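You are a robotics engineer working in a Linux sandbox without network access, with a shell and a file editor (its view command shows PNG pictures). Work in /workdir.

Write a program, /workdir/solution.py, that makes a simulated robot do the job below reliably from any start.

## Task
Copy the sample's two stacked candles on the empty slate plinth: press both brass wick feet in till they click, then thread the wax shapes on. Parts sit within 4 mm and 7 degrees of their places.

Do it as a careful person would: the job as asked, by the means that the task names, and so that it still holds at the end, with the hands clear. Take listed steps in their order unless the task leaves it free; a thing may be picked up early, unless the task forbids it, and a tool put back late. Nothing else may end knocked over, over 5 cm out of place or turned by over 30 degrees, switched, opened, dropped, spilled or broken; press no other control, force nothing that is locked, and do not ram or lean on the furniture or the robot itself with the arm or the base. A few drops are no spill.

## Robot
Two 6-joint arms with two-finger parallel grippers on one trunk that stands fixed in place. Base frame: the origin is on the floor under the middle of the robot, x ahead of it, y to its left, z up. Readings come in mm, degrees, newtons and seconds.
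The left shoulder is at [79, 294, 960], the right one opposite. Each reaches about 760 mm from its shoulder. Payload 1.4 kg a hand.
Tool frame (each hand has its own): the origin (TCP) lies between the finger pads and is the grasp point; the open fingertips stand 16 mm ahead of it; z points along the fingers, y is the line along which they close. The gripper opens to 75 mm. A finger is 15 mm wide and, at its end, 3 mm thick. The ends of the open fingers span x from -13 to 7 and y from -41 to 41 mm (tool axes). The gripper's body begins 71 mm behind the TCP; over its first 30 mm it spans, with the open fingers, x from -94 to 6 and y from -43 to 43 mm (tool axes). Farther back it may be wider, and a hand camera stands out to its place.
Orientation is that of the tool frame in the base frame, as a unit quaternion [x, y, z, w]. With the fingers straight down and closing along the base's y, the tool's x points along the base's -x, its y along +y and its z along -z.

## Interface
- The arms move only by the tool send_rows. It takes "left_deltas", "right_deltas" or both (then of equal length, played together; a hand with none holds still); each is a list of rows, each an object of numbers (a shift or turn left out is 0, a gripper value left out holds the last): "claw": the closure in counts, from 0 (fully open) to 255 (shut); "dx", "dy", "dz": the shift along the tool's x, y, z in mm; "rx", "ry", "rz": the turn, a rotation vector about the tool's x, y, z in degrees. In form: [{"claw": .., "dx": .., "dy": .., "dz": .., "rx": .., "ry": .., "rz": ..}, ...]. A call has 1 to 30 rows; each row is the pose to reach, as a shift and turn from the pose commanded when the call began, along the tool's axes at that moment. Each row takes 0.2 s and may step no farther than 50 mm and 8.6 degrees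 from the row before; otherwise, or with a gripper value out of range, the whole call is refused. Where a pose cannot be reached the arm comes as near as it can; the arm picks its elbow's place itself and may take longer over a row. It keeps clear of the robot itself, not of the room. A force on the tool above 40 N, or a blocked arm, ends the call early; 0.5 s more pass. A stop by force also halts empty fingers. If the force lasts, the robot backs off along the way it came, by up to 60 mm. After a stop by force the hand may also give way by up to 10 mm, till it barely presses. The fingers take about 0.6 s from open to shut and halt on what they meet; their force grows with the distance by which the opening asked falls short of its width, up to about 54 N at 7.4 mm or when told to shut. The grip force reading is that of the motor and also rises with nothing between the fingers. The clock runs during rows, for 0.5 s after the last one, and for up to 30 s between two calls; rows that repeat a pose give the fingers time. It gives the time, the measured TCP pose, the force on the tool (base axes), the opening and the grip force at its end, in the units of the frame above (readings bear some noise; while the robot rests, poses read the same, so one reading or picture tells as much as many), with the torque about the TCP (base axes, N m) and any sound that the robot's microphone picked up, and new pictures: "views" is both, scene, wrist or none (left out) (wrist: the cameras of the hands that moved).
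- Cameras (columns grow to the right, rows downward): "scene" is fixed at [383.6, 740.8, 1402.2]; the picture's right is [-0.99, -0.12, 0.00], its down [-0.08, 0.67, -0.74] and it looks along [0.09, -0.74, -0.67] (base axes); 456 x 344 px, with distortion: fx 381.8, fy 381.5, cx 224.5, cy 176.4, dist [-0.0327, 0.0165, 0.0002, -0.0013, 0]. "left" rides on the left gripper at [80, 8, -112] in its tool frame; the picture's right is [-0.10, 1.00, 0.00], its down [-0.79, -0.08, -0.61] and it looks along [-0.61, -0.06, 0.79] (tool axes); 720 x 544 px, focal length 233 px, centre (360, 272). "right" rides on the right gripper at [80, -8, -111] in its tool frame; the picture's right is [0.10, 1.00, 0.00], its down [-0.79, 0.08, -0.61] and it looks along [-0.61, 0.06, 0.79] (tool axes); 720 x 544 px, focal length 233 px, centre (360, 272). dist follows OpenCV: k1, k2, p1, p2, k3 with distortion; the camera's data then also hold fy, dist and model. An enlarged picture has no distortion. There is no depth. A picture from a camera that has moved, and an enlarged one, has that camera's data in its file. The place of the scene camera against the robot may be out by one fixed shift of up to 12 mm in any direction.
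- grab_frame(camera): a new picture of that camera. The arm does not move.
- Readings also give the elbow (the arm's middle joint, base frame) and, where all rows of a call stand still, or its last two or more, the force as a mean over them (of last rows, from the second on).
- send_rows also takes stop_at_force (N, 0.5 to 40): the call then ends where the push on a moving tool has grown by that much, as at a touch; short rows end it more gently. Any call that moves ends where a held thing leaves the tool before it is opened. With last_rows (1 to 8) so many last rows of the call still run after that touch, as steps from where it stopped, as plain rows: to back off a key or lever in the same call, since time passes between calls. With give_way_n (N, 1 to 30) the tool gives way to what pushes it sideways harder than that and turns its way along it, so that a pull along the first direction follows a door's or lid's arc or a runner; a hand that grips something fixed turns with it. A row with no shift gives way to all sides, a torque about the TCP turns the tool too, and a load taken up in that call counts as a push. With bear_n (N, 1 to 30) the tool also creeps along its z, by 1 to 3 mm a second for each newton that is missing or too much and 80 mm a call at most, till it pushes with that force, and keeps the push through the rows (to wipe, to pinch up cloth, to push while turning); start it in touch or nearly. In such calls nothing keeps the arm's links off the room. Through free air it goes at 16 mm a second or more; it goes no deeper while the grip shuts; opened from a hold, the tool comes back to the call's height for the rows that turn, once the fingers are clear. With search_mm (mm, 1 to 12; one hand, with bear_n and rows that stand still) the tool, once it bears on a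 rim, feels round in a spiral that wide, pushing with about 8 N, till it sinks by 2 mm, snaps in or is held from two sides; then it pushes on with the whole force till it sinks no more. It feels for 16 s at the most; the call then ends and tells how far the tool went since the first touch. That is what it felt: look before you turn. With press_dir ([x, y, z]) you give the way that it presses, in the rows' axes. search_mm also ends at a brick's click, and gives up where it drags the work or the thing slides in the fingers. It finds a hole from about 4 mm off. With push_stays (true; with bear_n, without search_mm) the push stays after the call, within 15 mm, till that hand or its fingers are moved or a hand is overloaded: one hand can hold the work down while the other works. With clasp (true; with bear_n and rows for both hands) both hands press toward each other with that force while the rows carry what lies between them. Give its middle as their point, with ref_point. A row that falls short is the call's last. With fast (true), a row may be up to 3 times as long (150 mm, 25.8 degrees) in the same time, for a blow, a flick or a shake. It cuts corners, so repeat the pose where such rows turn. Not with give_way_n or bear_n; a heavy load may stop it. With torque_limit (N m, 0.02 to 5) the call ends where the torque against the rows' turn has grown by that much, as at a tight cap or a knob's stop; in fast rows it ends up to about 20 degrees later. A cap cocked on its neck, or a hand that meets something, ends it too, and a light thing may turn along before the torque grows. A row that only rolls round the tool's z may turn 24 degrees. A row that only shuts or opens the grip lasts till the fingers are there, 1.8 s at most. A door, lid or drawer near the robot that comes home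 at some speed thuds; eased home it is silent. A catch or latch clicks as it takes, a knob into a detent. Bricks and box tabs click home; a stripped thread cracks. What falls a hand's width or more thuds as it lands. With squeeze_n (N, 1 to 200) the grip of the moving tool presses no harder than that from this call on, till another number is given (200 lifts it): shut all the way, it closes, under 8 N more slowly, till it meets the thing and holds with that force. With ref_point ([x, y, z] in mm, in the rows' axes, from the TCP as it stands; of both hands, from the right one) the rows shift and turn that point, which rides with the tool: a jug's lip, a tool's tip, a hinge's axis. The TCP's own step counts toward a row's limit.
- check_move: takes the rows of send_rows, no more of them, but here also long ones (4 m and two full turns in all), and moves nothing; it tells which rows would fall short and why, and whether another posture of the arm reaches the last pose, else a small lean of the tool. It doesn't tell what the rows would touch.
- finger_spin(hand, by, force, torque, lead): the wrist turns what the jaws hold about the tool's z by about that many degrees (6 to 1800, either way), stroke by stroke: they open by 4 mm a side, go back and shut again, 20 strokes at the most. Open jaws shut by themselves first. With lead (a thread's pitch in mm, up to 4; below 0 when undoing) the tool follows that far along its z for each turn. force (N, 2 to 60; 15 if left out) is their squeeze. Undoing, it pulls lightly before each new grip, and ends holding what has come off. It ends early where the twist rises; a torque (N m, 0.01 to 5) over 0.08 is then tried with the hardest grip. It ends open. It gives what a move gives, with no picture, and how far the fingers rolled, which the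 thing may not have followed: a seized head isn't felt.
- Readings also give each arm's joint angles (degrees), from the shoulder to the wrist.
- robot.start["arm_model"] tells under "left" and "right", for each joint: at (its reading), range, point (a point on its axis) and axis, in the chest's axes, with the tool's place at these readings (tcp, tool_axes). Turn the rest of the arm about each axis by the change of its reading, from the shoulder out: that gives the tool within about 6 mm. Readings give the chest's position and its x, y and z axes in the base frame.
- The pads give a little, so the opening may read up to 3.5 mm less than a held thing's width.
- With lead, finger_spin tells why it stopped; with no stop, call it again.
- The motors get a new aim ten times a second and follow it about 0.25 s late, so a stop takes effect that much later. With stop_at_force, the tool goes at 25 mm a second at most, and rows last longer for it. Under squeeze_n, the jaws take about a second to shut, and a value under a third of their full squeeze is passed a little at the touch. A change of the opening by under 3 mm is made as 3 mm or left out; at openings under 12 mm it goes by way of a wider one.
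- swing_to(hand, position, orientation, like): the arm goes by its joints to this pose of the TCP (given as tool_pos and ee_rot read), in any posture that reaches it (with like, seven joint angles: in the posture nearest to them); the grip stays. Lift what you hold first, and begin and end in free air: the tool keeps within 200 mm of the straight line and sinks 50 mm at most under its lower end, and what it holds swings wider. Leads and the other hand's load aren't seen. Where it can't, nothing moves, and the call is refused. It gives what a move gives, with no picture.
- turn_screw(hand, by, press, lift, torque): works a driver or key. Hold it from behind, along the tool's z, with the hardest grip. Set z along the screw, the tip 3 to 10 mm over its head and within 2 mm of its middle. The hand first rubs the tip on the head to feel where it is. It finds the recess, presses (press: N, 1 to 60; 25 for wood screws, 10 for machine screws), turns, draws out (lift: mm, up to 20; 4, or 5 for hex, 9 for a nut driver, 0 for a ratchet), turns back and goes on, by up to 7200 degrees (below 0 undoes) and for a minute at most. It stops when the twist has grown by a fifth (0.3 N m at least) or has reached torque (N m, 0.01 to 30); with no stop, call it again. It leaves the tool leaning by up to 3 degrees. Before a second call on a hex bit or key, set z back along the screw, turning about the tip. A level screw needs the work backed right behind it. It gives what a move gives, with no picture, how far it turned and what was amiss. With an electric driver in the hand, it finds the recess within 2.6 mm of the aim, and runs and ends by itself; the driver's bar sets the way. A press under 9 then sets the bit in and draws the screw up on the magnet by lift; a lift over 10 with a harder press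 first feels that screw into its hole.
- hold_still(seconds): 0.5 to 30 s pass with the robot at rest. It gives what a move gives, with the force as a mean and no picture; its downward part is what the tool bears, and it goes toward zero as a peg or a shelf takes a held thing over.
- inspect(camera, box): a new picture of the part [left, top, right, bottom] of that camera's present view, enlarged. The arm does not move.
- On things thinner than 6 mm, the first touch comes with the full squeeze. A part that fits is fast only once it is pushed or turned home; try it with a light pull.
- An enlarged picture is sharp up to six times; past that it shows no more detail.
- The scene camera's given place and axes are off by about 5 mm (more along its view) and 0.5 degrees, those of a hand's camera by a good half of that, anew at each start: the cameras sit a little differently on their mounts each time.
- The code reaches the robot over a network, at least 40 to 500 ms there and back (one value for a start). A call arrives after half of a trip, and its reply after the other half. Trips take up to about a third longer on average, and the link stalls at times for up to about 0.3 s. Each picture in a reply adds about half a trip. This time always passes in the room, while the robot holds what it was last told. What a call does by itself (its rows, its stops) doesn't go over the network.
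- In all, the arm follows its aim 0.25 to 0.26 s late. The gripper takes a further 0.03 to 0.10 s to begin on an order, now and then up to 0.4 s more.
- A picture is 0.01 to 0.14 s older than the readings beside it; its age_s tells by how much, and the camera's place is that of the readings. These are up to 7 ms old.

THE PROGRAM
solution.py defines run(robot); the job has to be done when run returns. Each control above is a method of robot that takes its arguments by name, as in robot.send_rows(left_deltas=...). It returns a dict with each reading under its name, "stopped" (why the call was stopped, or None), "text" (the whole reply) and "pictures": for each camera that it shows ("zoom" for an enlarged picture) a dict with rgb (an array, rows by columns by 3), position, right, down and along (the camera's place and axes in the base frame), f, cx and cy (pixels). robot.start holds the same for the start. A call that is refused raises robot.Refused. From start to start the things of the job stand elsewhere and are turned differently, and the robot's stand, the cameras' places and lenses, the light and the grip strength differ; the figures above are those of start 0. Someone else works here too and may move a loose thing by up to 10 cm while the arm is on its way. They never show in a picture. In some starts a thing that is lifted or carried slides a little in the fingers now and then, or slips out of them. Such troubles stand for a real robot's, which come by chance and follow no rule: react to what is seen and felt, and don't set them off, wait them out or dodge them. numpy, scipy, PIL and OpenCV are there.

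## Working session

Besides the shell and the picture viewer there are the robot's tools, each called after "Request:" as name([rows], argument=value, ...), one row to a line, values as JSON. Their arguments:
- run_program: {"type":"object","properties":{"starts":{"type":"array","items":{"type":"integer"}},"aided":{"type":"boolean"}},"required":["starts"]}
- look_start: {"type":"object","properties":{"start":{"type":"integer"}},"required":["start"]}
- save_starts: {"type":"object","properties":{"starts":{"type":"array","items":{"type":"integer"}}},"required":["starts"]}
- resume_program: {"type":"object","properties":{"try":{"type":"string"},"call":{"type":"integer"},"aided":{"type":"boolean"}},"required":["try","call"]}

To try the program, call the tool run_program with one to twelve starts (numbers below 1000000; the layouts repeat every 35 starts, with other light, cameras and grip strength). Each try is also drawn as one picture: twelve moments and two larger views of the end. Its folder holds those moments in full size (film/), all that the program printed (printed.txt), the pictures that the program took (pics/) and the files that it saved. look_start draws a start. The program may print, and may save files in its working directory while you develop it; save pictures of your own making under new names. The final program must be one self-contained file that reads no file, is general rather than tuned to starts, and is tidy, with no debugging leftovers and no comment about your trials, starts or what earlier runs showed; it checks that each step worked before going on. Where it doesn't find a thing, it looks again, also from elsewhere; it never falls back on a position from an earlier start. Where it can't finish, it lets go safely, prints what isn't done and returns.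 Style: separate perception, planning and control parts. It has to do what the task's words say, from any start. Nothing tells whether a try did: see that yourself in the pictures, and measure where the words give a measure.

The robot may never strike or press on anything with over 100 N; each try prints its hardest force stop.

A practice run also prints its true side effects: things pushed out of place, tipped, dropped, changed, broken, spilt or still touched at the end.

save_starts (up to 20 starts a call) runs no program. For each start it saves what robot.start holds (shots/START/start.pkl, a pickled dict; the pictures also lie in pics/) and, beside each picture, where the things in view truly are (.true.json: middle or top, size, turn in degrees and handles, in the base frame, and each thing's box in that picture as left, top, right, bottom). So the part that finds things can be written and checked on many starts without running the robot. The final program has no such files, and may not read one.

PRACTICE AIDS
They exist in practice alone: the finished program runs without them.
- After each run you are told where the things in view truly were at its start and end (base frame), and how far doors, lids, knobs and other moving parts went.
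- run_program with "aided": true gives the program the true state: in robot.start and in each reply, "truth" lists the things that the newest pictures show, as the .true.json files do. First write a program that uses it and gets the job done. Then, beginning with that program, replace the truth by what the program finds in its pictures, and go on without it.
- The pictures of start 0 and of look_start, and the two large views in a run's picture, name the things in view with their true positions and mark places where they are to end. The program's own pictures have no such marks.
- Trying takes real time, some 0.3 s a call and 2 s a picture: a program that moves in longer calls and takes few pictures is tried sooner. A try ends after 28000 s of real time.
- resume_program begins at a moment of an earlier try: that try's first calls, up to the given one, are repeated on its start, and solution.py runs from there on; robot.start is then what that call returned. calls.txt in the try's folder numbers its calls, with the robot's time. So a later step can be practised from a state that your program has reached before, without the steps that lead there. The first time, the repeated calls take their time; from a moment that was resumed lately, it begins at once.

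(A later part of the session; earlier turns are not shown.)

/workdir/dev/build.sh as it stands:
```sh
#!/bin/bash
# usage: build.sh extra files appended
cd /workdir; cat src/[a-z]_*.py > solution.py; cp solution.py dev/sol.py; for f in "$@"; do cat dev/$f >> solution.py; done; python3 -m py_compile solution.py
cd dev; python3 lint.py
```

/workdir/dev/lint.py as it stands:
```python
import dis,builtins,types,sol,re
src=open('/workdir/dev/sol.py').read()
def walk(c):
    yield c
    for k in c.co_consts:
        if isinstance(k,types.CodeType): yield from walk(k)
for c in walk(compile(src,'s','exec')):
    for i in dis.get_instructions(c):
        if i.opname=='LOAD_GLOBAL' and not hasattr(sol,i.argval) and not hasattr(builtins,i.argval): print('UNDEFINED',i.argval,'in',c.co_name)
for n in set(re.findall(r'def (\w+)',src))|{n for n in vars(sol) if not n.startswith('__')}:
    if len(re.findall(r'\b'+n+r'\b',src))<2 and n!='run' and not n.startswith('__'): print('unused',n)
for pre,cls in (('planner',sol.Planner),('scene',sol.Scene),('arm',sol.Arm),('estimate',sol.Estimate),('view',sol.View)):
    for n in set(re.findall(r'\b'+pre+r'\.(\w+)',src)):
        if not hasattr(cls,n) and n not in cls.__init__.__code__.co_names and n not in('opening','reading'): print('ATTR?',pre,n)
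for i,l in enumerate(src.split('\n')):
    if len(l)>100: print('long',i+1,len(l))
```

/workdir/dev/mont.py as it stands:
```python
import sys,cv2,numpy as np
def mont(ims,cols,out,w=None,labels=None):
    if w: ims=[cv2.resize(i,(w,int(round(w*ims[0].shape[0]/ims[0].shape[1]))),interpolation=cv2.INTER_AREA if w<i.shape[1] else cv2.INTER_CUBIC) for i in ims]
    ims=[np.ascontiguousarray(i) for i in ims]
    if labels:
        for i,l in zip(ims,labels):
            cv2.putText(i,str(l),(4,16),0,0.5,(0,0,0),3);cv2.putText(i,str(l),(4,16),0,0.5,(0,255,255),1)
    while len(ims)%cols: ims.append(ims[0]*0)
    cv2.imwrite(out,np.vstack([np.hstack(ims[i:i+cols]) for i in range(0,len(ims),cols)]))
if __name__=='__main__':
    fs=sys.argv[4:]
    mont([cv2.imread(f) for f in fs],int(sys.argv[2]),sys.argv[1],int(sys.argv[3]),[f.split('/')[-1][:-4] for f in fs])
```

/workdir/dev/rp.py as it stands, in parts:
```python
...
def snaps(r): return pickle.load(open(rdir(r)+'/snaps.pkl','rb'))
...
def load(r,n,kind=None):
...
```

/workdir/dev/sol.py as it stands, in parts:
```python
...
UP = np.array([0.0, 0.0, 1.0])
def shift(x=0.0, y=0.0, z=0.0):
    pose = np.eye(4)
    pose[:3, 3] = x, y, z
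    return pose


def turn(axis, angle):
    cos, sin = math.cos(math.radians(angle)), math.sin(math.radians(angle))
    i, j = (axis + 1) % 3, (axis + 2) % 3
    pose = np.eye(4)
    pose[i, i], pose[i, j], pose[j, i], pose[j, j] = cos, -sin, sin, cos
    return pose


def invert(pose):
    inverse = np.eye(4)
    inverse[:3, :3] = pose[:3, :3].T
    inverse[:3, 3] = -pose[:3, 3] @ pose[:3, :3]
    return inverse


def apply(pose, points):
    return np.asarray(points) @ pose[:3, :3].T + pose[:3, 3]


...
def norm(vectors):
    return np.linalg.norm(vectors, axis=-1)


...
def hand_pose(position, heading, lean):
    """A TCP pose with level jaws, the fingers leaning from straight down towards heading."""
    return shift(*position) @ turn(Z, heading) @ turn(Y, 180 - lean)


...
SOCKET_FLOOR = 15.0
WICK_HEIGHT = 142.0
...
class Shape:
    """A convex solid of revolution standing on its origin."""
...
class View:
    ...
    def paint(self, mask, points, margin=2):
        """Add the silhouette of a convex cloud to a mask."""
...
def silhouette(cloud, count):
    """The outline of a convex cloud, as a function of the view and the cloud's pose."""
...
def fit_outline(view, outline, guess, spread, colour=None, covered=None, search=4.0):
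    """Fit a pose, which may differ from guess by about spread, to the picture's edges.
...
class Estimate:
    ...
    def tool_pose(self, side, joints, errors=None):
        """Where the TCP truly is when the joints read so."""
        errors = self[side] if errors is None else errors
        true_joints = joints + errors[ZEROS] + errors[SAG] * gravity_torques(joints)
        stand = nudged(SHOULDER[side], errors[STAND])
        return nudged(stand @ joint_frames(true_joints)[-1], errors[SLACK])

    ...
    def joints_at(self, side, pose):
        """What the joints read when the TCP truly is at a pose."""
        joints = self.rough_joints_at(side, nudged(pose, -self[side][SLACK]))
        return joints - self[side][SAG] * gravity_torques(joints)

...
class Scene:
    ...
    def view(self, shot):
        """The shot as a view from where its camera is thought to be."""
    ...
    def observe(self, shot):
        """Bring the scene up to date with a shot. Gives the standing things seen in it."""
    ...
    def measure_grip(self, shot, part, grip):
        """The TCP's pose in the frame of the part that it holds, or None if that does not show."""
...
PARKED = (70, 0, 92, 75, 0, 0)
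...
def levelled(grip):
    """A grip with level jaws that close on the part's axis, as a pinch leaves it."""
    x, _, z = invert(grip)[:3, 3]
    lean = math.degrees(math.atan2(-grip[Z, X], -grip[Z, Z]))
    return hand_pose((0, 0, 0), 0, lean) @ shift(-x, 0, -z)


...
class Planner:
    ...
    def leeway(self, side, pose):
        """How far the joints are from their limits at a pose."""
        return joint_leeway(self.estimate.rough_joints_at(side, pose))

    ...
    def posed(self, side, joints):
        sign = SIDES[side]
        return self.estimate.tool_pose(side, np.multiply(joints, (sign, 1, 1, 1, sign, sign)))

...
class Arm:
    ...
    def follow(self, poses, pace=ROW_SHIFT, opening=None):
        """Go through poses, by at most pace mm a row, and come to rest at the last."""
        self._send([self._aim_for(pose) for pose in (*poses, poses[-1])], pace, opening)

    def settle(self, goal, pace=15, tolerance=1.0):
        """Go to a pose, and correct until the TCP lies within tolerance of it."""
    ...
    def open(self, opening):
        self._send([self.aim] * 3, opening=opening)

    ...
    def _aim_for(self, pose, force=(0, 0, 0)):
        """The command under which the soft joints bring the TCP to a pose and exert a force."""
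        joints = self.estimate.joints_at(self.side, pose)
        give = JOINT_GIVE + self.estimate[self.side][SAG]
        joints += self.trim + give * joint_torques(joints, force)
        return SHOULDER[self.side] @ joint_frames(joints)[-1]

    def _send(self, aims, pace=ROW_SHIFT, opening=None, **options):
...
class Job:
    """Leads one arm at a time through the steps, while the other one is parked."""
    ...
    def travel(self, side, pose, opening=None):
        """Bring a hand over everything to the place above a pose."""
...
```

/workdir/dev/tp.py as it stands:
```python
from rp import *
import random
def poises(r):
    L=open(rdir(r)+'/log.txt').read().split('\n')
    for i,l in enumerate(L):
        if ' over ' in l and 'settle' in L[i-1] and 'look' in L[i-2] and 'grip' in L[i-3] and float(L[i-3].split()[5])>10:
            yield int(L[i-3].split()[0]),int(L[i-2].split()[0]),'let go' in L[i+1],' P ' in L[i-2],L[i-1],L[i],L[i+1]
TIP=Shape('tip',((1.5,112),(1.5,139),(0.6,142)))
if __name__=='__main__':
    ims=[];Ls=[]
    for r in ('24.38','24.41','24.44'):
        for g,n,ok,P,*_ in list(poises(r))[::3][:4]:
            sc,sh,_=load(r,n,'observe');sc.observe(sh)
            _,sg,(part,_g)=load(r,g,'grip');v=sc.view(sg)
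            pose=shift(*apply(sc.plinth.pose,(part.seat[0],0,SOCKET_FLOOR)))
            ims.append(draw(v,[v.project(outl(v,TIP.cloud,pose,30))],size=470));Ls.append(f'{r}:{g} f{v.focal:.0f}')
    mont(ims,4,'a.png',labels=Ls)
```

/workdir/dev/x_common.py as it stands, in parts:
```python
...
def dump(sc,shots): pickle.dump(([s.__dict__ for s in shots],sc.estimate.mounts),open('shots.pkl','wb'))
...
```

View /workdir/dev/a.png

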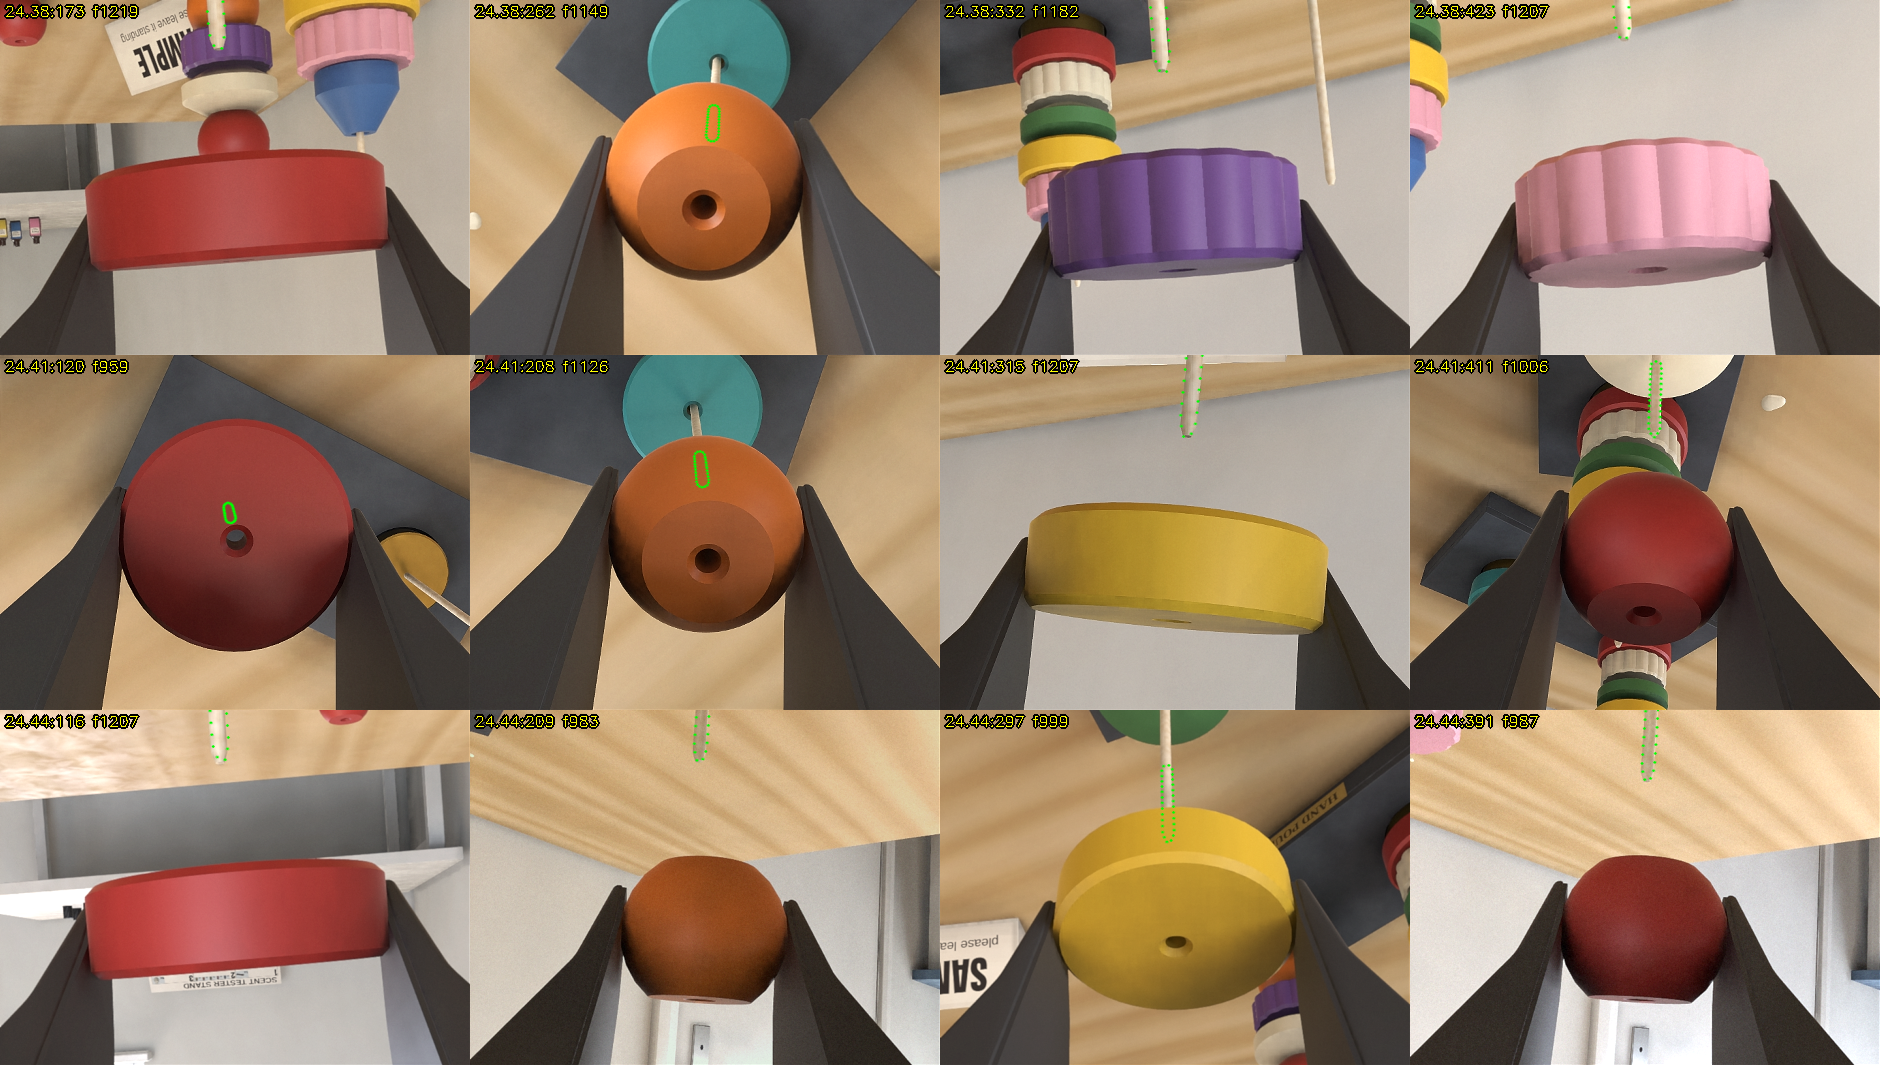

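```bash
cd /workdir/dev && cat > t.py <<'E'
from tp import *
np.set_printoptions(precision=1,suppress=True,linewidth=200)
TIP=Shape('tip',((1.5,-25),(1.5,-3),(0.6,0)))
rows=[]
for r in sys.argv[2:]:
    for g,n,ok,P,a,b,c in poises(r):
        sc,sh,_=load(r,n,'observe');sc.observe(sh)
        _,sg,(part,grip)=load(r,g,'grip');v=sc.view(sg)
        pose=shift(*apply(sc.plinth.pose,(part.seat[0],0,SOCKET_FLOOR+WICK_HEIGHT)))
        tool=sc.estimate.tool_pose(sh.side,sh.joints)
        cov=v.paint(v.hand.copy(),apply(tool@invert(grip),part.cloud))
        f=fit_outline(v,silhouette(TIP.cloud,80),pose,np.array([2,2,2,.2,.2,0]),None,cov,search=3)
        F=(tool@invert(levelled(grip)))[:3,:3]
        lean=math.degrees(math.asin(levelled(grip)[0,2]))
        rows.append((r,g,ok,P,lean,None if f is None else ((f.pose-pose)[:3,3]@F,f.seen,f.support),np.array(a.split('[')[1].strip(']').split(),float)@F,np.array(b.split('[')[1].strip(']').split(),float)@F))
pickle.dump(rows,open(sys.argv[1],'wb'))
E
export OMP_NUM_THREADS=1; python3 t.py tips1.pkl 24.38 24.31 24.37 24.41 24.20 24.35 & python3 t.py tips2.pkl 24.39 24.40 24.42 24.43 24.44 24.45; wait; python3 - <<'E'
import pickle,numpy as np
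np.set_printoptions(precision=1,suppress=True,linewidth=200)
R=pickle.load(open('/workdir/dev/tips1.pkl','rb'))+pickle.load(open('/workdir/dev/tips2.pkl','rb'))
print(len(R),sum(r[5] is None for r in R))
for r in R:
    if r[5] is None:
        if r[4]>25 or not r[2]: print(r[:4],round(r[4]),None)
    elif not r[2] or not r[3] or np.abs(r[5][0]).max()>.8 or r[5][2]<.8: print(*r[:4],round(r[4]),r[5][0],'seen %.2f sup %.2f'%r[5][1:],r[6],r[7][:2])
A=np.array([r[5][0] for r in R if r[5] is not None and r[3]]);print(A.mean(0),A.std(0))
E
```

```text
137 44
24.38 227 True False 45 [-0.2 -0.2  0.8] seen 0.68 sup 1.00 [-0.4  0.3 -0.7] [-1.3 -1.6]
24.38 290 True False 45 [-0.4 -0.   0.9] seen 0.50 sup 1.00 [-0.4  0.2  1.2] [-1.  -0.9]
24.38 322 False True 45 [-1.3 -0.2  0.8] seen 0.35 sup 1.00 [-0.4  0.1 -0.4] [ 1.7 -0.3]
24.38 332 True True 46 [-1.8 -0.3  0.8] seen 0.55 sup 1.00 [-0.2 -0.5 -0.5] [ 0.7 -0.2]
24.38 364 True False 45 [-0.3 -0.   0.4] seen 0.71 sup 1.00 [-0.6 -0.2 -0. ] [-0.6 -0.4]
24.38 393 True True 30 [-1.4 -0.1  1.4] seen 0.59 sup 1.00 [-0.5 -0.4  0.3] [ 0.4 -0.3]
24.38 423 True False 45 [-0.5  0.2  0.8] seen 0.33 sup 1.00 [ 0.6  0.1 -0. ] [0.2 0.3]
24.38 455 True True 50 [-1.1  0.   1.1] seen 0.47 sup 1.00 [ 1.  -1.   2.6] [ 0.6 -1.3]
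24.38 488 False False 45 [-0.3  0.5  0.3] seen 0.60 sup 1.00 [-0.1 -0.2 -0.2] [ 2.1 -0.1]
24.38 498 False False 45 [-0.4  0.3  0.8] seen 0.70 sup 1.00 [ 0.2  0.8 -0.2] [ 0.9 -0.6]
24.38 509 False False 48 [-0.2  0.3  0.6] seen 0.68 sup 1.00 [ 0.2 -0.5  0.3] [ 1.7 -0.1]
24.38 519 False False 48 [-0.4  0.4  0.6] seen 1.00 sup 0.99 [-0.1  0.3  1.1] [ 1.5 -0. ]
24.31 193 True True 54 [ 3.2  0.1 -0.3] seen 0.66 sup 0.98 [-0.2 -0.3 -0.5] [-3.3  0.3]
24.31 294 True False 50 [-1.7 -0.   1.2] seen 0.78 sup 1.00 [ 0.5 -0.   1. ] [-2.1  1.3]
('24.31', 355, True, False) 54 None
24.31 399 True True 30 [-2.2 -0.1  1.6] seen 0.94 sup 1.00 [-0.6 -0.5  0.4] [ 0.1 -0.6]
24.31 432 True False 50 [-0.6 -0.6  0.6] seen 0.25 sup 1.00 [-0.4  0.2 -0.4] [-0.3  0.5]
24.31 463 True False 45 [-0.2  0.3  0.2] seen 0.30 sup 1.00 [ 0.3  1.1 -0.6] [-0.6  0.8]
24.31 495 True False 50 [-2.  -0.3  1.1] seen 0.84 sup 1.00 [-0.5  0.3 -1.2] [-0.2 -0. ]
24.37 240 False False 45 [-0.3  0.4  0.8] seen 0.23 sup 0.94 [ 0.6 -0.8 -0.5] [2.8 0.3]
24.37 251 True False 45 [-1.2  0.3  1.1] seen 0.45 sup 1.00 [-0.3 -0.  -0.4] [1.  0.2]
24.37 282 True True 15 [-1.7  0.1  0.3] seen 0.69 sup 1.00 [-0.2 -0.6  0.8] [-1.2 -0.7]
24.37 316 True True 15 [ 0.7 -0.2  0.8] seen 0.51 sup 0.76 [ 0.3 -0.4 -0.4] [-0.4  0.4]
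24.37 373 True True 15 [-0.8 -0.3  1.6] seen 0.70 sup 0.95 [0.2 0.2 0.3] [-0.7  0.5]
24.41 176 True False 45 [ 0.3 -0.   0.2] seen 0.35 sup 1.00 [-0.1 -0.4  0.1] [0.6 0.2]
24.41 238 True False 45 [ 1.4 -0.2 -0.9] seen 0.55 sup 1.00 [ 0.1 -0.   0.1] [1.1 0.4]
24.41 283 True True 30 [ 1.  -0.  -0.3] seen 0.76 sup 1.00 [-0.1  0.8 -0.2] [0.4 0.4]
24.41 315 True False 50 [-0.8  0.   0.3] seen 0.59 sup 1.00 [-0.3 -0.3 -0.1] [-0.  -1.5]
24.41 378 True True 30 [ 0.6 -0.  -2.4] seen 0.62 sup 0.96 [0.3 0.2 0.9] [-2.1 -0. ]
24.41 411 True True 14 [ 1.2  0.2 -0.9] seen 1.00 sup 0.93 [0.7 0.5 0.6] [0.5 0.3]
24.41 442 True True 30 [-2.3  0.1  2. ] seen 0.94 sup 1.00 [0.  0.7 0.6] [0.1 0.4]
24.20 388 True True 30 [ 1.  -0.4 -0.2] seen 0.66 sup 1.00 [ 0.3 -0.1  0.8] [-0.6 -0.3]
24.35 125 True True 50 [-0.1  0.2  0.8] seen 0.45 sup 1.00 [-0.3  0.4  0.4] [-0.2  0.2]
24.35 216 False True 45 [-1.1 -0.9  1.4] seen 0.53 sup 1.00 [ 0.2 -0.1 -0.3] [-0.4  0.1]
24.35 260 True False 54 [-1.  -0.3  0.7] seen 0.45 sup 1.00 [-0.6 -0.2  0.6] [-0.7 -0.7]
24.35 323 True True 15 [-1.2 -0.2  2.5] seen 0.62 sup 0.94 [-0.3  0.   0.4] [-0.8  0.2]
24.35 384 True True 15 [-0.4 -0.1  1.3] seen 0.61 sup 0.96 [ 0.3 -0.4  0.1] [-0.7 -0.2]
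24.35 452 True True 15 [-1.8 -0.1  1.9] seen 1.00 sup 0.95 [-0.2  0.5  0.5] [-0.4  0.4]
24.39 184 True True 45 [-1.1  0.   1.3] seen 0.35 sup 1.00 [ 0.1  0.  -0.8] [ 0.5 -0.4]
24.39 244 True True 45 [-0.6  0.   1. ] seen 0.25 sup 1.00 [ 0.1  0.9 -1.6] [0.  0.1]
24.39 279 True True 31 [-1.1 -0.   0.1] seen 0.96 sup 0.96 [-0.2 -0.7 -0.3] [-1.  -0.7]
24.39 306 True False 45 [-1.3 -0.1  0.7] seen 0.53 sup 1.00 [ 0.6  0.4 -1.2] [-0.1  1.2]
24.39 338 True True 30 [-0.1 -0.1 -0.8] seen 0.86 sup 0.81 [ 0.7 -0.2 -0.2] [-1.6 -0.1]
24.39 369 True True 45 [-1.8  0.2  1.4] seen 0.51 sup 1.00 [ 0.2 -0.6 -0.2] [-0.2 -0.2]
24.39 402 True True 45 [-0.9  0.1  0.7] seen 0.47 sup 1.00 [ 0.3 -0.2  0.6] [ 0.2 -0.1]
24.39 437 True True 45 [-2.   0.2  1.8] seen 0.57 sup 0.98 [ 0.1  0.3 -1. ] [-0.2 -0.1]
24.40 272 True True 30 [ 0.9 -0.1 -0.2] seen 0.75 sup 1.00 [-0.3 -0.2 -0.4] [-1.3 -0.5]
24.40 304 True True 15 [-0.7  0.1 -1.2] seen 0.56 sup 0.91 [-0.1 -0.  -0.1] [0.  0.3]
24.40 399 True True -7 [ 0.4 -0.1 -2.8] seen 0.57 sup 1.00 [ 0.7 -0.  -0.2] [0.4 0.7]
24.42 226 True True 45 [ 1.1 -0.   0.1] seen 0.55 sup 1.00 [-0.1  0.4 -0.2] [ 0.2 -1.7]
24.42 256 True False 45 [-0.1  0.1  0.5] seen 0.55 sup 1.00 [0.5 0.4 0. ] [ 0.5 -0.7]
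24.42 285 True True 15 [-3.9  0.   3.7] seen 0.91 sup 0.96 [ 0.1  0.3 -1. ] [-0.1  0.3]
24.42 320 True False 45 [ 0.4 -0.2 -0.3] seen 0.46 sup 1.00 [0.2 0.3 2.1] [-0.6 -1. ]
24.42 412 True True 15 [-2.  -0.   2.5] seen 1.00 sup 0.96 [ 0.  -0.8 -0.6] [ 0.5 -0.1]
24.42 444 True True 15 [-1.1 -0.3  0.9] seen 0.89 sup 0.94 [-0.1 -0.3  0.1] [-0.2 -0.5]
24.43 287 True True 15 [ 0.3 -0.3 -2.1] seen 0.72 sup 0.97 [ 0.8 -0.1  0.1] [-1.4  0. ]
24.43 319 True True 15 [-3.   0.1  1.9] seen 0.84 sup 0.94 [-0.2  0.  -0.4] [ 0.4 -1. ]
24.43 346 True True 15 [ 1.2 -0.  -0.7] seen 0.91 sup 0.97 [-0.3  0.5 -0.3] [-0.3  0.2]
24.43 376 True True 15 [-0.4  0.1 -1.1] seen 0.72 sup 0.93 [-0.2 -0.1 -0.6] [-0.3  0.3]
24.43 409 True True 29 [-0.9 -0.1  0.8] seen 0.80 sup 1.00 [ 0.   0.5 -1.5] [0.4 0.3]
24.43 444 True True 30 [-2.1 -0.1  1.2] seen 1.00 sup 1.00 [ 0.3 -0.3 -0.5] [ 0.2 -0. ]
24.44 240 True True 29 [-0.4  0.   1.1] seen 0.62 sup 1.00 [-0.5 -0.1  0.1] [0.7 0.3]
24.44 268 True True 16 [-3.7  0.   1.8] seen 0.88 sup 0.96 [-0.2  0.3 -0.2] [-0.4  0.7]
24.44 325 True True 0 [-1.6  0.1 -0.4] seen 0.42 sup 0.85 [ 0.2  0.4 -0.5] [0.7 0.2]
24.44 356 True True 15 [-0.9 -0.1  0.8] seen 0.59 sup 0.94 [0.3 1.  1.9] [-0.1  0.6]
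24.44 391 True True 45 [ 2.2 -0.2 -0.5] seen 0.68 sup 1.00 [ 0.1  0.6 -0.7] [0.1 0.2]
24.44 425 True True 15 [-2.8 -0.   1.4] seen 0.94 sup 0.96 [0.3 0.1 0.3] [-0.7  0.4]
24.45 244 True True 43 [ 0.9 -0.1 -0.2] seen 0.35 sup 1.00 [-0.1 -0.2  1.1] [-0.6 -0.2]
24.45 305 True True 15 [-0.6 -0.1  1.2] seen 0.56 sup 0.98 [ 1.3 -0.9 -0. ] [ 0.7 -0.1]
24.45 337 True True 15 [-1.2  0.1 -0.3] seen 0.93 sup 0.96 [-0.   0.5  0.6] [0.9 0.3]
24.45 394 True True -6 [-0.3 -0.4 -4.8] seen 0.76 sup 0.92 [ 0.3 -0.  -0.7] [-0.7  0.2]
24.45 426 True True 45 [ 1.1 -0.2 -0.1] seen 0.78 sup 1.00 [-0.5  0.   1. ] [-0.4  0.5]
[-0.5 -0.   0.4] [1.2 0.2 1.2]
```

```bash
cd /workdir/dev && cat > t.py <<'E'
from tp import *
np.set_printoptions(precision=1,suppress=True,linewidth=200)
rows=[]
for r in sys.argv[2:]:
    S=snaps(r);gs=sorted(k[0] for k in S if k[1]=='grip')
    for g,n,ok,P,a,b,c in poises(r):
        sc,sh,_=load(r,n,'observe');sc.observe(sh)
        sc2,sg,(part,grip)=load(r,g,'grip');seen=sc2.measure_grip(sg,part,grip)
        g0=gs[gs.index(g)-1];d0=S[g0,'grip']
        if seen is None or g-g0>6: continue
        grip0=d0['args'][1]
        T=sg.truth+sh.truth
        tp=[t for t in T if t['name'].replace(' wax','')==part.name];seat=apply(sc.plinth.pose,part.seat)
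        tw=[t for t in T if 'wick' in t['name'] and norm(t['centre'][:2]-seat[:2])<30]
        if not tp or not tw: continue
        tool=sc.estimate.tool_pose(sh.side,sh.joints)
        F=(tool@invert(levelled(grip)))[:3,:3]
        true=np.array(tp[0]['centre'])-tw[0]['centre']
        e=[(true-(apply(tool@invert(levelled(G)),UP*part.shape.height/2)-np.r_[seat[:2],826]))@F for G in (grip0,seen)]
        lean=math.degrees(math.asin(levelled(grip)[0,2]))
        rows.append((r,g,ok,P,lean,part.shape.name,e,tp[0]['tilt'],np.array(a.split('[')[1].strip(']').split(),float)@F,np.array(b.split('[')[1].strip(']').split(),float)@F,sh.side,sh.joints))
pickle.dump(rows,open(sys.argv[1],'wb'))
E
export OMP_NUM_THREADS=1; python3 t.py tips1.pkl 24.38 24.31 24.37 24.41 24.20 24.35 21.16 21.17 21.18 21.19 23.1 23.11 & python3 t.py tips2.pkl 24.39 24.40 24.42 24.43 24.44 24.45 21.21 21.22 21.23 21.24 21.26 23.29 23.34; wait; cat > t2.py <<'E'
import pickle,numpy as np
np.set_printoptions(precision=2,suppress=True,linewidth=200)
R=pickle.load(open('/workdir/dev/tips1.pkl','rb'))+pickle.load(open('/workdir/dev/tips2.pkl','rb'))
print(len(R))
for lo,hi in ((-40,5),(5,22),(22,38),(38,70)):
    for sh in (None,'disc','rosette','saucer','ball','cone'):
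        A=np.array([r[6] for r in R if lo<r[4]<=hi and sh in (None,r[5])])
        if len(A): print(lo,hi,sh,len(A),'grasp',A[:,0].mean(0),A[:,0].std(0),'seen',A[:,1].mean(0),A[:,1].std(0),'mid x %.2f %.2f'%(A[:,:,0].mean(),A[:,:,0].mean(1).std()))
for r in R:
    if not r[2]: print(r[:6],r[6],r[7],r[8],r[9])
E
python3 t2.py
```

```text
275
-40 5 None 89 grasp [ 0.17  0.03 -0.1 ] [0.7  0.77 1.02] seen [-0.04  0.03 -0.31] [0.43 0.77 0.96] mid x 0.07 0.51
-40 5 disc 32 grasp [ 0.21  0.2  -0.26] [0.71 1.02 1.44] seen [-0.04  0.2  -0.67] [0.46 1.02 1.25] mid x 0.08 0.51
-40 5 rosette 25 grasp [ 0.43 -0.05 -0.11] [0.56 0.6  0.49] seen [ 0.03 -0.05  0.09] [0.44 0.6  0.83] mid x 0.23 0.44
-40 5 saucer 9 grasp [ 0.02 -0.19  0.07] [0.68 0.53 0.55] seen [ 0.03 -0.19 -0.25] [0.33 0.53 0.34] mid x 0.03 0.48
-40 5 ball 18 grasp [-0.14 -0.08 -0.04] [0.78 0.54 0.71] seen [-0.12 -0.08 -0.28] [0.42 0.54 0.53] mid x -0.13 0.56
-40 5 cone 5 grasp [0.04 0.03 0.54] [0.43 0.36 0.97] seen [-0.09  0.03 -0.21] [0.25 0.36 0.36] mid x -0.03 0.33
5 22 None 50 grasp [ 0.26  0.08 -0.07] [0.79 0.35 0.65] seen [ 0.53  0.08 -0.13] [0.56 0.35 0.44] mid x 0.40 0.61
5 22 disc 12 grasp [ 0.32  0.05 -0.21] [0.73 0.41 0.61] seen [ 0.59  0.05 -0.22] [0.38 0.41 0.3 ] mid x 0.45 0.49
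5 22 rosette 17 grasp [ 0.42  0.07 -0.07] [0.85 0.4  0.64] seen [ 0.71  0.07 -0.23] [0.61 0.4  0.43] mid x 0.56 0.67
5 22 saucer 7 grasp [ 0.1   0.05 -0.18] [0.76 0.22 0.66] seen [ 0.52  0.05 -0.24] [0.65 0.22 0.56] mid x 0.31 0.67
5 22 ball 6 grasp [-0.34 -0.05  0.06] [0.88 0.15 0.85] seen [-0.11 -0.05  0.13] [0.43 0.15 0.45] mid x -0.22 0.53
5 22 cone 8 grasp [0.44 0.24 0.16] [0.33 0.26 0.45] seen [0.54 0.24 0.08] [0.24 0.26 0.31] mid x 0.49 0.25
22 38 None 44 grasp [ 0.16  0.   -0.18] [0.85 0.5  0.66] seen [ 0.59  0.   -0.32] [0.67 0.5  0.48] mid x 0.37 0.63
22 38 disc 2 grasp [ 0.2   0.47 -0.23] [0.11 0.26 0.43] seen [ 0.62  0.47 -0.26] [0.02 0.26 0.2 ] mid x 0.41 0.06
22 38 rosette 18 grasp [ 0.15  0.18 -0.21] [0.81 0.5  0.67] seen [ 0.86  0.18 -0.58] [0.74 0.5  0.51] mid x 0.51 0.61
22 38 saucer 13 grasp [ 0.34 -0.23 -0.38] [0.93 0.38 0.57] seen [ 0.48 -0.23 -0.13] [0.65 0.38 0.36] mid x 0.41 0.68
22 38 ball 7 grasp [-0.22 -0.12  0.23] [0.96 0.57 0.51] seen [ 0.19 -0.12 -0.13] [0.35 0.57 0.38] mid x -0.02 0.62
22 38 cone 4 grasp [ 0.28 -0.06 -0.12] [0.5  0.15 0.88] seen [ 0.38 -0.06 -0.11] [0.5  0.15 0.42] mid x 0.33 0.45
38 70 None 92 grasp [-0.09  0.06 -0.7 ] [0.99 0.49 1.  ] seen [ 0.71  0.06 -0.22] [0.66 0.49 0.42] mid x 0.31 0.66
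38 70 disc 29 grasp [-0.45 -0.06 -0.87] [1.03 0.42 1.01] seen [ 0.68 -0.06 -0.23] [0.38 0.42 0.46] mid x 0.12 0.63
38 70 rosette 15 grasp [-0.28  0.22 -0.61] [1.06 0.41 0.75] seen [ 1.22  0.22 -0.32] [0.93 0.41 0.36] mid x 0.47 0.69
38 70 saucer 21 grasp [ 0.24  0.01 -0.76] [0.87 0.44 1.35] seen [ 0.84  0.01 -0.25] [0.46 0.44 0.36] mid x 0.54 0.53
38 70 ball 19 grasp [-0.14  0.18 -0.38] [0.8  0.59 0.65] seen [ 0.3   0.18 -0.22] [0.73 0.59 0.46] mid x 0.08 0.74
38 70 cone 8 grasp [ 0.81 -0.01 -0.87] [0.36 0.54 0.75] seen [ 0.5  -0.01  0.01] [0.32 0.54 0.37] mid x 0.65 0.29
('24.38', 322, False, True, 45.484325910007286, 'rosette') [array([-3.08,  0.17, -0.76]), array([0.44, 0.17, 0.26])] 0 [-0.44  0.05 -0.4 ] [ 1.73 -0.31 77.4 ]
('24.38', 488, False, False, 44.82920485585057, 'cone') [array([ 0.84, -0.02, -1.97]), array([ 0.3 , -0.02, -0.44])] 0 [-0.06 -0.21 -0.2 ] [ 2.06 -0.07 33.7 ]
('24.37', 240, False, False, 45.289717494197376, 'saucer') [array([-0.13, -0.69, -0.34]), array([ 1.14, -0.69, -0.28])] 0 [ 0.57 -0.81 -0.5 ] [ 2.8   0.31 91.31]
('24.35', 216, False, True, 44.77963653101267, 'ball') [array([ 0.74,  0.99, -0.37]), array([ 1.63,  0.99, -0.79])] 0 [ 0.22 -0.05 -0.3 ] [-0.43  0.1  98.6 ]
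('21.16', 124, False, True, 50.049012355156435, 'disc') [array([ 0.25,  0.04, -1.7 ]), array([ 0.93,  0.04, -1.06])] 0 [-0.5   0.75 -0.7 ] [  1.9    0.98 124.41]
```

```bash
cd /workdir/dev && cat > probe5.py <<'E'


import pickle
def run(robot):
    job=Job(robot);pl=job.planner;out=[]
    job.travel('right',pl.posed('right',PARKED))
    P=[(630,160,0,45),(640,10,-30,50),(540,50,-20,30),(480,120,0,15),(420,40,-40,0),(350,210,0,-8),(570,-15,-40,45),(300,40,-50,0),(500,-140,-50,45),(580,160,0,30),(450,-40,-90,45),(400,200,-60,45)]
    for x,y,h,l in P:
        g=hand_pose((x,y,950),h,l)
        if pl.leeway('left',shift(z=30)@g)<1: continue
        job.travel('left',g);arm=job.arm;F=turn(Z,h)[:3,:3]
        e=lambda z:(arm.pose-shift(z=z)@g)[:3,3]@F
        for mode in 'ABC':
            arm.trim[:]=0;arm.follow([shift(z=40)@g],pace=15);arm.follow([shift(z=20)@g],pace=15);R=[]
            if mode=='A': arm.settle(g,pace=8,tolerance=0.8)
            else:
                last=20
                for z in ((14,9,5,2.5,0) if mode=='B' else (15,10,5,0)):
                    arm.trim+=(0.6 if mode=='B' else 0.8)*(arm.estimate.joints_at('left',shift(z=last)@g)-arm.joints)
                    arm._send([arm._aim_for(shift(z=z)@g)],pace=3);last=z
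            R.append(e(0))
            arm.follow([shift(z=-6)@g],pace=3);R.append(e(-6))
            arm.follow([shift(z=-15)@g],pace=3);R.append(e(-15))
            out.append(((x,y,h,l),mode,np.array(R)))
    pickle.dump(out,open('out.pkl','wb'))
E
./build.sh probe5.py
```

```text
(no output)
```

Request:
run_program(starts=[38,37], aided=true)

```text
start 38: the program ran to its end; ended at 285 s after 218 calls; force stops 0; side effects: none; picture: runs/025_start38/film.png
truly, at the start (base frame, mm): empty slate plinth middle [577.0, 156.0, 750.0], turned -175.0 degrees; red wax disc middle [503.0, -358.0, 748.0], turned -102.0 degrees; cream wax rosette middle [352.0, 136.0, 749.0], turned -101.0 degrees; green wax saucer middle [292.0, -104.0, 751.0], turned 149.0 degrees; yellow wax disc middle [305.0, 5.0, 748.0], turned -11.0 degrees; pink wax rosette middle [465.0, -183.0, 749.0], turned -94.0 degrees; blue wax cone middle [326.0, 325.0, 753.0], turned 169.0 degrees; teal wax disc middle [455.0, 263.0, 748.0], turned 174.0 degrees; orange wax ball middle [380.0, -129.0, 755.0], turned 149.0 degrees; purple wax rosette middle [327.0, -282.0, 749.0], turned -60.0 degrees; cream wax saucer middle [506.0, -12.0, 751.0], turned 153.0 degrees; red wax ball middle [619.0, -258.0, 755.0], turned 85.0 degrees; footed wick middle [583.0, -175.0, 811.0], turned -94.0 degrees; footed wick middle [304.0, -188.0, 811.0], turned 159.0 degrees
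truly, at the end (base frame, mm): empty slate plinth middle [577.0, 156.0, 750.0], turned -175.0 degrees; red wax disc middle [503.0, -358.0, 748.0], turned -102.0 degrees; cream wax rosette middle [352.0, 136.0, 749.0], turned -101.0 degrees; green wax saucer middle [292.0, -104.0, 751.0], turned 149.0 degrees; yellow wax disc middle [305.0, 5.0, 748.0], turned -11.0 degrees; pink wax rosette middle [465.0, -183.0, 749.0], turned -94.0 degrees; blue wax cone middle [326.0, 325.0, 753.0], turned 169.0 degrees; teal wax disc middle [455.0, 263.0, 748.0], turned 174.0 degrees; orange wax ball middle [380.0, -129.0, 755.0], turned 149.0 degrees; purple wax rosette middle [327.0, -282.0, 749.0], turned -60.0 degrees; cream wax saucer middle [506.0, -12.0, 751.0], turned 153.0 degrees; red wax ball middle [619.0, -258.0, 755.0], turned 85.0 degrees; footed wick middle [583.0, -175.0, 811.0], turned -94.0 degrees; footed wick middle [304.0, -188.0, 811.0], turned 159.0 degrees; finished sample middle [723.0, -44.0, 818.0], turned -102.0 degrees

start 37: the program ran to its end; ended at 327 s after 214 calls; force stops 0; side effects: none; picture: runs/025_start37/film.png
truly, at the start (base frame, mm): empty slate plinth middle [473.0, 18.0, 750.0], turned -85.0 degrees; red wax disc middle [314.0, -5.0, 748.0], turned -116.0 degrees; cream wax rosette middle [391.0, 210.0, 749.0], turned -115.0 degrees; green wax saucer middle [404.0, -254.0, 751.0], turned 44.0 degrees; yellow wax disc middle [527.0, 434.0, 748.0], turned -49.0 degrees; pink wax rosette middle [262.0, -127.0, 749.0], turned -99.0 degrees; blue wax cone middle [556.0, 263.0, 753.0], turned -114.0 degrees; teal wax disc middle [357.0, 340.0, 748.0], turned -9.0 degrees; orange wax ball middle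 [437.0, -401.0, 755.0], turned 78.0 degrees; purple wax rosette middle [353.0, -101.0, 749.0], turned -98.0 degrees; cream wax saucer middle [525.0, 178.0, 751.0], turned 112.0 degrees; red wax ball middle [576.0, -119.0, 755.0], turned -112.0 degrees; footed wick middle [326.0, 116.0, 811.0], turned 26.0 degrees; footed wick middle [245.0, -262.0, 811.0], turned 179.0 degrees
truly, at the end (base frame, mm): empty slate plinth middle [473.0, 18.0, 750.0], turned -85.0 degrees; red wax disc middle [314.0, -5.0, 748.0], turned -116.0 degrees; cream wax rosette middle [391.0, 210.0, 749.0], turned -115.0 degrees; green wax saucer middle [404.0, -254.0, 751.0], turned 44.0 degrees; yellow wax disc middle [527.0, 434.0, 748.0], turned -49.0 degrees; pink wax rosette middle [262.0, -127.0, 749.0], turned -99.0 degrees; blue wax cone middle [556.0, 263.0, 753.0], turned -114.0 degrees; teal wax disc middle [357.0, 340.0, 748.0], turned -9.0 degrees; orange wax ball middle [437.0, -401.0, 755.0], turned 78.0 degrees; purple wax rosette middle [353.0, -101.0, 749.0], turned -98.0 degrees; cream wax saucer middle [525.0, 178.0, 751.0], turned 112.0 degrees; red wax ball middle [576.0, -119.0, 755.0], turned -112.0 degrees; footed wick middle [326.0, 116.0, 811.0], turned 26.0 degrees; footed wick middle [245.0, -262.0, 811.0], turned 179.0 degrees; finished sample middle [716.0, 158.0, 818.0], turned -81.0 degrees; sample sign middle [703.0, -43.0, 766.0], turned -78.0 degrees
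```

```bash
cd /workdir/dev && cat > t2.py <<'E'
import pickle,numpy as np,glob,sys
np.set_printoptions(precision=1,suppress=True,linewidth=200)
for f in glob.glob(f'/workdir/runs/{sys.argv[1]}_*/out.pkl'):
    O=pickle.load(open(f,'rb'));print(f,[o[0][3] for o in O if o[1]==O[0][1]])
    for m in sorted({o[1] for o in O}):
        A=np.array([o[2] for o in O if o[1]==m])
        print(m,'x0',A[:,0,0],'x6',A[:,1,0]);print('   rms',np.sqrt((A**2).mean(0)).ravel(),'max',abs(A).max(0).ravel())
E
python3 t2.py 025
```

```text
/workdir/runs/025_start38/out.pkl [45, 30, 15, 45, 0, 30, 45, 45]
A x0 [-0.1 -0.5 -0.2 -0.1  0.  -0.1  0.2  0.6] x6 [ 0.8  0.5 -0.4 -0.7  0.2  0.3  0.3 -0.5]
   rms [0.3 0.3 0.8 0.5 0.5 1.7 0.2 0.6 1.8] max [0.6 0.5 1.1 0.8 0.7 3.2 0.3 1.1 2.5]
B x0 [ 0.  -0.5 -0.1  0.6  0.  -0.2 -0.5 -0.2] x6 [ 0.1 -0.7 -0.5 -0.1 -0.1  0.7 -0.5  0.5]
   rms [0.3 0.6 0.8 0.5 0.6 1.4 0.6 0.6 1.9] max [0.6 1.1 1.7 0.7 1.  2.1 0.9 1.1 4.3]
C x0 [ 0.1  0.3 -0.2 -0.5  1.   0.   0.3 -0.8] x6 [ 0.4 -0.5 -0.7 -1.2  0.7 -0.6  0.1 -0.6]
   rms [0.5 0.5 1.5 0.7 0.4 2.1 0.5 0.6 1.8] max [1.  0.9 2.9 1.2 0.7 4.  1.1 1.1 3. ]
/workdir/runs/025_start37/out.pkl [45, 30, 15, 45, 0, 30, 45, 45]
A x0 [ 0.3  0.1 -0.1 -0.4 -0.   0.6 -0.3  0.3] x6 [-0.2 -0.5 -0.5 -0.5  0.1 -1.1  0.6  0.1]
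   rms [0.3 0.4 0.8 0.5 0.6 1.6 0.4 0.6 2.1] max [0.6 0.8 1.2 1.1 1.  2.7 0.9 0.9 5. ]
B x0 [ 0.4  0.1  0.7 -0.6  0.  -0.5 -0.6 -0.2] x6 [-0.   0.9  0.6  1.2 -0.6 -0.1 -0.7  0.8]
   rms [0.4 0.4 1.2 0.7 0.7 2.6 0.5 0.6 1.5] max [0.7 0.7 2.4 1.2 1.1 6.4 1.  1.1 3.5]
C x0 [-0.6  0.6 -0.2  0.5  1.2  0.  -0.3 -0.2] x6 [ 0.6  0.6 -0.3  1.4  0.2 -0.1 -0.5  0. ]
   rms [0.6 0.4 1.5 0.6 0.5 2.7 0.8 0.4 2.4] max [1.2 0.7 2.7 1.4 1.  5.9 1.4 1.  5.2]
```

```bash
cd /workdir && cat > solution.py <<'E'
import numpy as np
from scipy.spatial.transform import Rotation
np.set_printoptions(precision=1,suppress=True,linewidth=200)
def run(robot):
    r=robot.start;L=[]
    for i in range(9):
        p=robot.inspect(camera='left',box=[300,205,420,296])
        T=[(t['name'][:6],t['centre'],t['tilt']) for t in p.get('truth',[]) if 'cone' in t['name'] or 'wick' in t['name']]
        L.append(f"{r['left_tool_pos']} {r['left_joint angles']} {r['left_ft_force']} {r.get('heard')} {T}")
        d=Rotation.from_quat(r['left_ee_rot']).inv().apply([0,0,-3])
        r=robot.send_rows(left_deltas=[dict(zip(('dx','dy','dz'),d.tolist()))])
    open('log.txt','w').write('\n'.join(L))
E
```

```text
(no output)
```

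Request:
resume_program(try="024_start38", call=495, aided=true)

```text
start 38: the program ran to its end; ended at 840 s after 18 calls; force stops 0; side effects: sc blue cone is still touched; picture: runs/026_start38/film.png
truly, at the start (base frame, mm): empty slate plinth middle [577.0, 156.0, 750.0], turned -175.0 degrees; red wax disc middle [503.0, -358.0, 748.0], turned -102.0 degrees; cream wax rosette middle [352.0, 136.0, 749.0], turned -101.0 degrees; green wax saucer middle [292.0, -104.0, 751.0], turned 149.0 degrees; yellow wax disc middle [305.0, 5.0, 748.0], turned -11.0 degrees; pink wax rosette middle [465.0, -183.0, 749.0], turned -94.0 degrees; blue wax cone middle [326.0, 325.0, 753.0], turned 169.0 degrees; teal wax disc middle [455.0, 263.0, 748.0], turned 174.0 degrees; orange wax ball middle [380.0, -129.0, 755.0], turned 149.0 degrees; purple wax rosette middle [327.0, -282.0, 749.0], turned -60.0 degrees; cream wax saucer middle [506.0, -12.0, 751.0], turned 153.0 degrees; red wax ball middle [619.0, -258.0, 755.0], turned 85.0 degrees; footed wick middle [583.0, -175.0, 811.0], turned -94.0 degrees; footed wick middle [304.0, -188.0, 811.0], turned 159.0 degrees
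truly, at the end (base frame, mm): empty slate plinth middle [577.0, 156.0, 750.0], turned -175.0 degrees; red wax disc middle [629.0, 160.0, 777.0], turned -82.0 degrees; cream wax rosette middle [629.0, 160.0, 794.0], turned -61.0 degrees; green wax saucer middle [629.0, 160.0, 814.0], turned -140.0 degrees; yellow wax disc middle [629.0, 160.0, 833.0], turned 40.0 degrees; pink wax rosette middle [629.0, 160.0, 850.0], turned -64.0 degrees; blue wax cone middle [633.0, 159.0, 906.0], turned 79.0 degrees; teal wax disc middle [525.0, 150.0, 777.0], turned 14.0 degrees; orange wax ball middle [525.0, 151.0, 800.0], turned -40.0 degrees; purple wax rosette middle [525.0, 151.0, 824.0], turned -2.0 degrees; cream wax saucer middle [526.0, 151.0, 844.0], turned 173.0 degrees; red wax ball middle [525.0, 151.0, 870.0], turned 124.0 degrees; footed wick middle [628.0, 160.0, 826.0], turned -132.0 degrees; footed wick middle [525.0, 151.0, 826.0], turned -162.0 degrees; finished sample middle [723.0, -44.0, 818.0], turned -102.0 degrees
```

```bash
cd /workdir && d=$(ls -d runs/026*) && cat $d/log.txt && python3 dev/mont.py dev/a.png 3 520 $d/pics/*zoom.png
```

```text
[625.3, 160.7, 922.2] [14.8, 41.2, 0.0, 70.7, 23.1, 94.2, 3.3] [0.0, 1.1, -1.3] None [('blue w', [629.0, 160.0, 914.0], 0), ('footed', [628.0, 160.0, 826.0], 0), ('footed', [525.0, 151.0, 826.0], 0)]
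[626.4, 161.0, 920.5] [14.8, 41.4, 0.0, 70.8, 22.7, 94.2, 3.3] [1.7, -1.1, 0.9] None [('blue w', [630.0, 160.0, 913.0], 0), ('footed', [628.0, 160.0, 826.0], 0), ('footed', [525.0, 151.0, 826.0], 0)]
[626.4, 160.7, 916.9] [14.8, 41.6, 0.0, 71.2, 22.2, 94.2, 3.3] [-0.9, 0.1, -0.2] None [('blue w', [630.0, 160.0, 909.0], 0), ('footed', [628.0, 160.0, 826.0], 0), ('footed', [525.0, 151.0, 826.0], 0)]
[626.6, 160.7, 915.8] [14.8, 41.6, 0.0, 71.5, 21.7, 94.2, 3.3] [-0.7, 0.0, 0.4] None [('blue w', [630.0, 160.0, 908.0], 0), ('footed', [628.0, 160.0, 826.0], 0), ('footed', [525.0, 151.0, 826.0], 0)]
[626.9, 160.4, 915.5] [14.8, 41.6, 0.0, 71.8, 21.3, 94.2, 3.3] [-0.9, 0.6, 2.3] None [('blue w', [630.0, 160.0, 908.0], 0), ('footed', [628.0, 160.0, 826.0], 0), ('footed', [525.0, 151.0, 826.0], 0)]
[627.0, 160.6, 915.0] [14.8, 41.6, 0.0, 71.8, 21.2, 94.2, 3.3] [-2.6, 0.5, 3.3] None [('blue w', [630.0, 160.0, 907.0], 0), ('footed', [628.0, 160.0, 826.0], 0), ('footed', [525.0, 151.0, 826.0], 0)]
[627.3, 160.6, 914.4] [14.8, 41.6, 0.0, 71.9, 21.1, 94.2, 3.3] [-2.7, 0.4, 4.8] None [('blue w', [631.0, 160.0, 907.0], 0), ('footed', [628.0, 160.0, 826.0], 0), ('footed', [525.0, 151.0, 826.0], 0)]
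[627.3, 160.5, 914.2] [14.8, 41.4, 0.0, 72.7, 20.2, 94.3, 3.3] [-3.1, 0.0, 4.0] None [('blue w', [631.0, 160.0, 907.0], 2), ('footed', [628.0, 160.0, 826.0], 0), ('footed', [525.0, 151.0, 826.0], 0)]
[627.6, 160.4, 913.7] [14.8, 41.4, 0.0, 72.9, 19.8, 94.2, 3.3] [-2.4, 0.2, 5.7] None [('blue w', [632.0, 160.0, 907.0], 7), ('footed', [628.0, 160.0, 826.0], 0), ('footed', [525.0, 151.0, 826.0], 0)]
```

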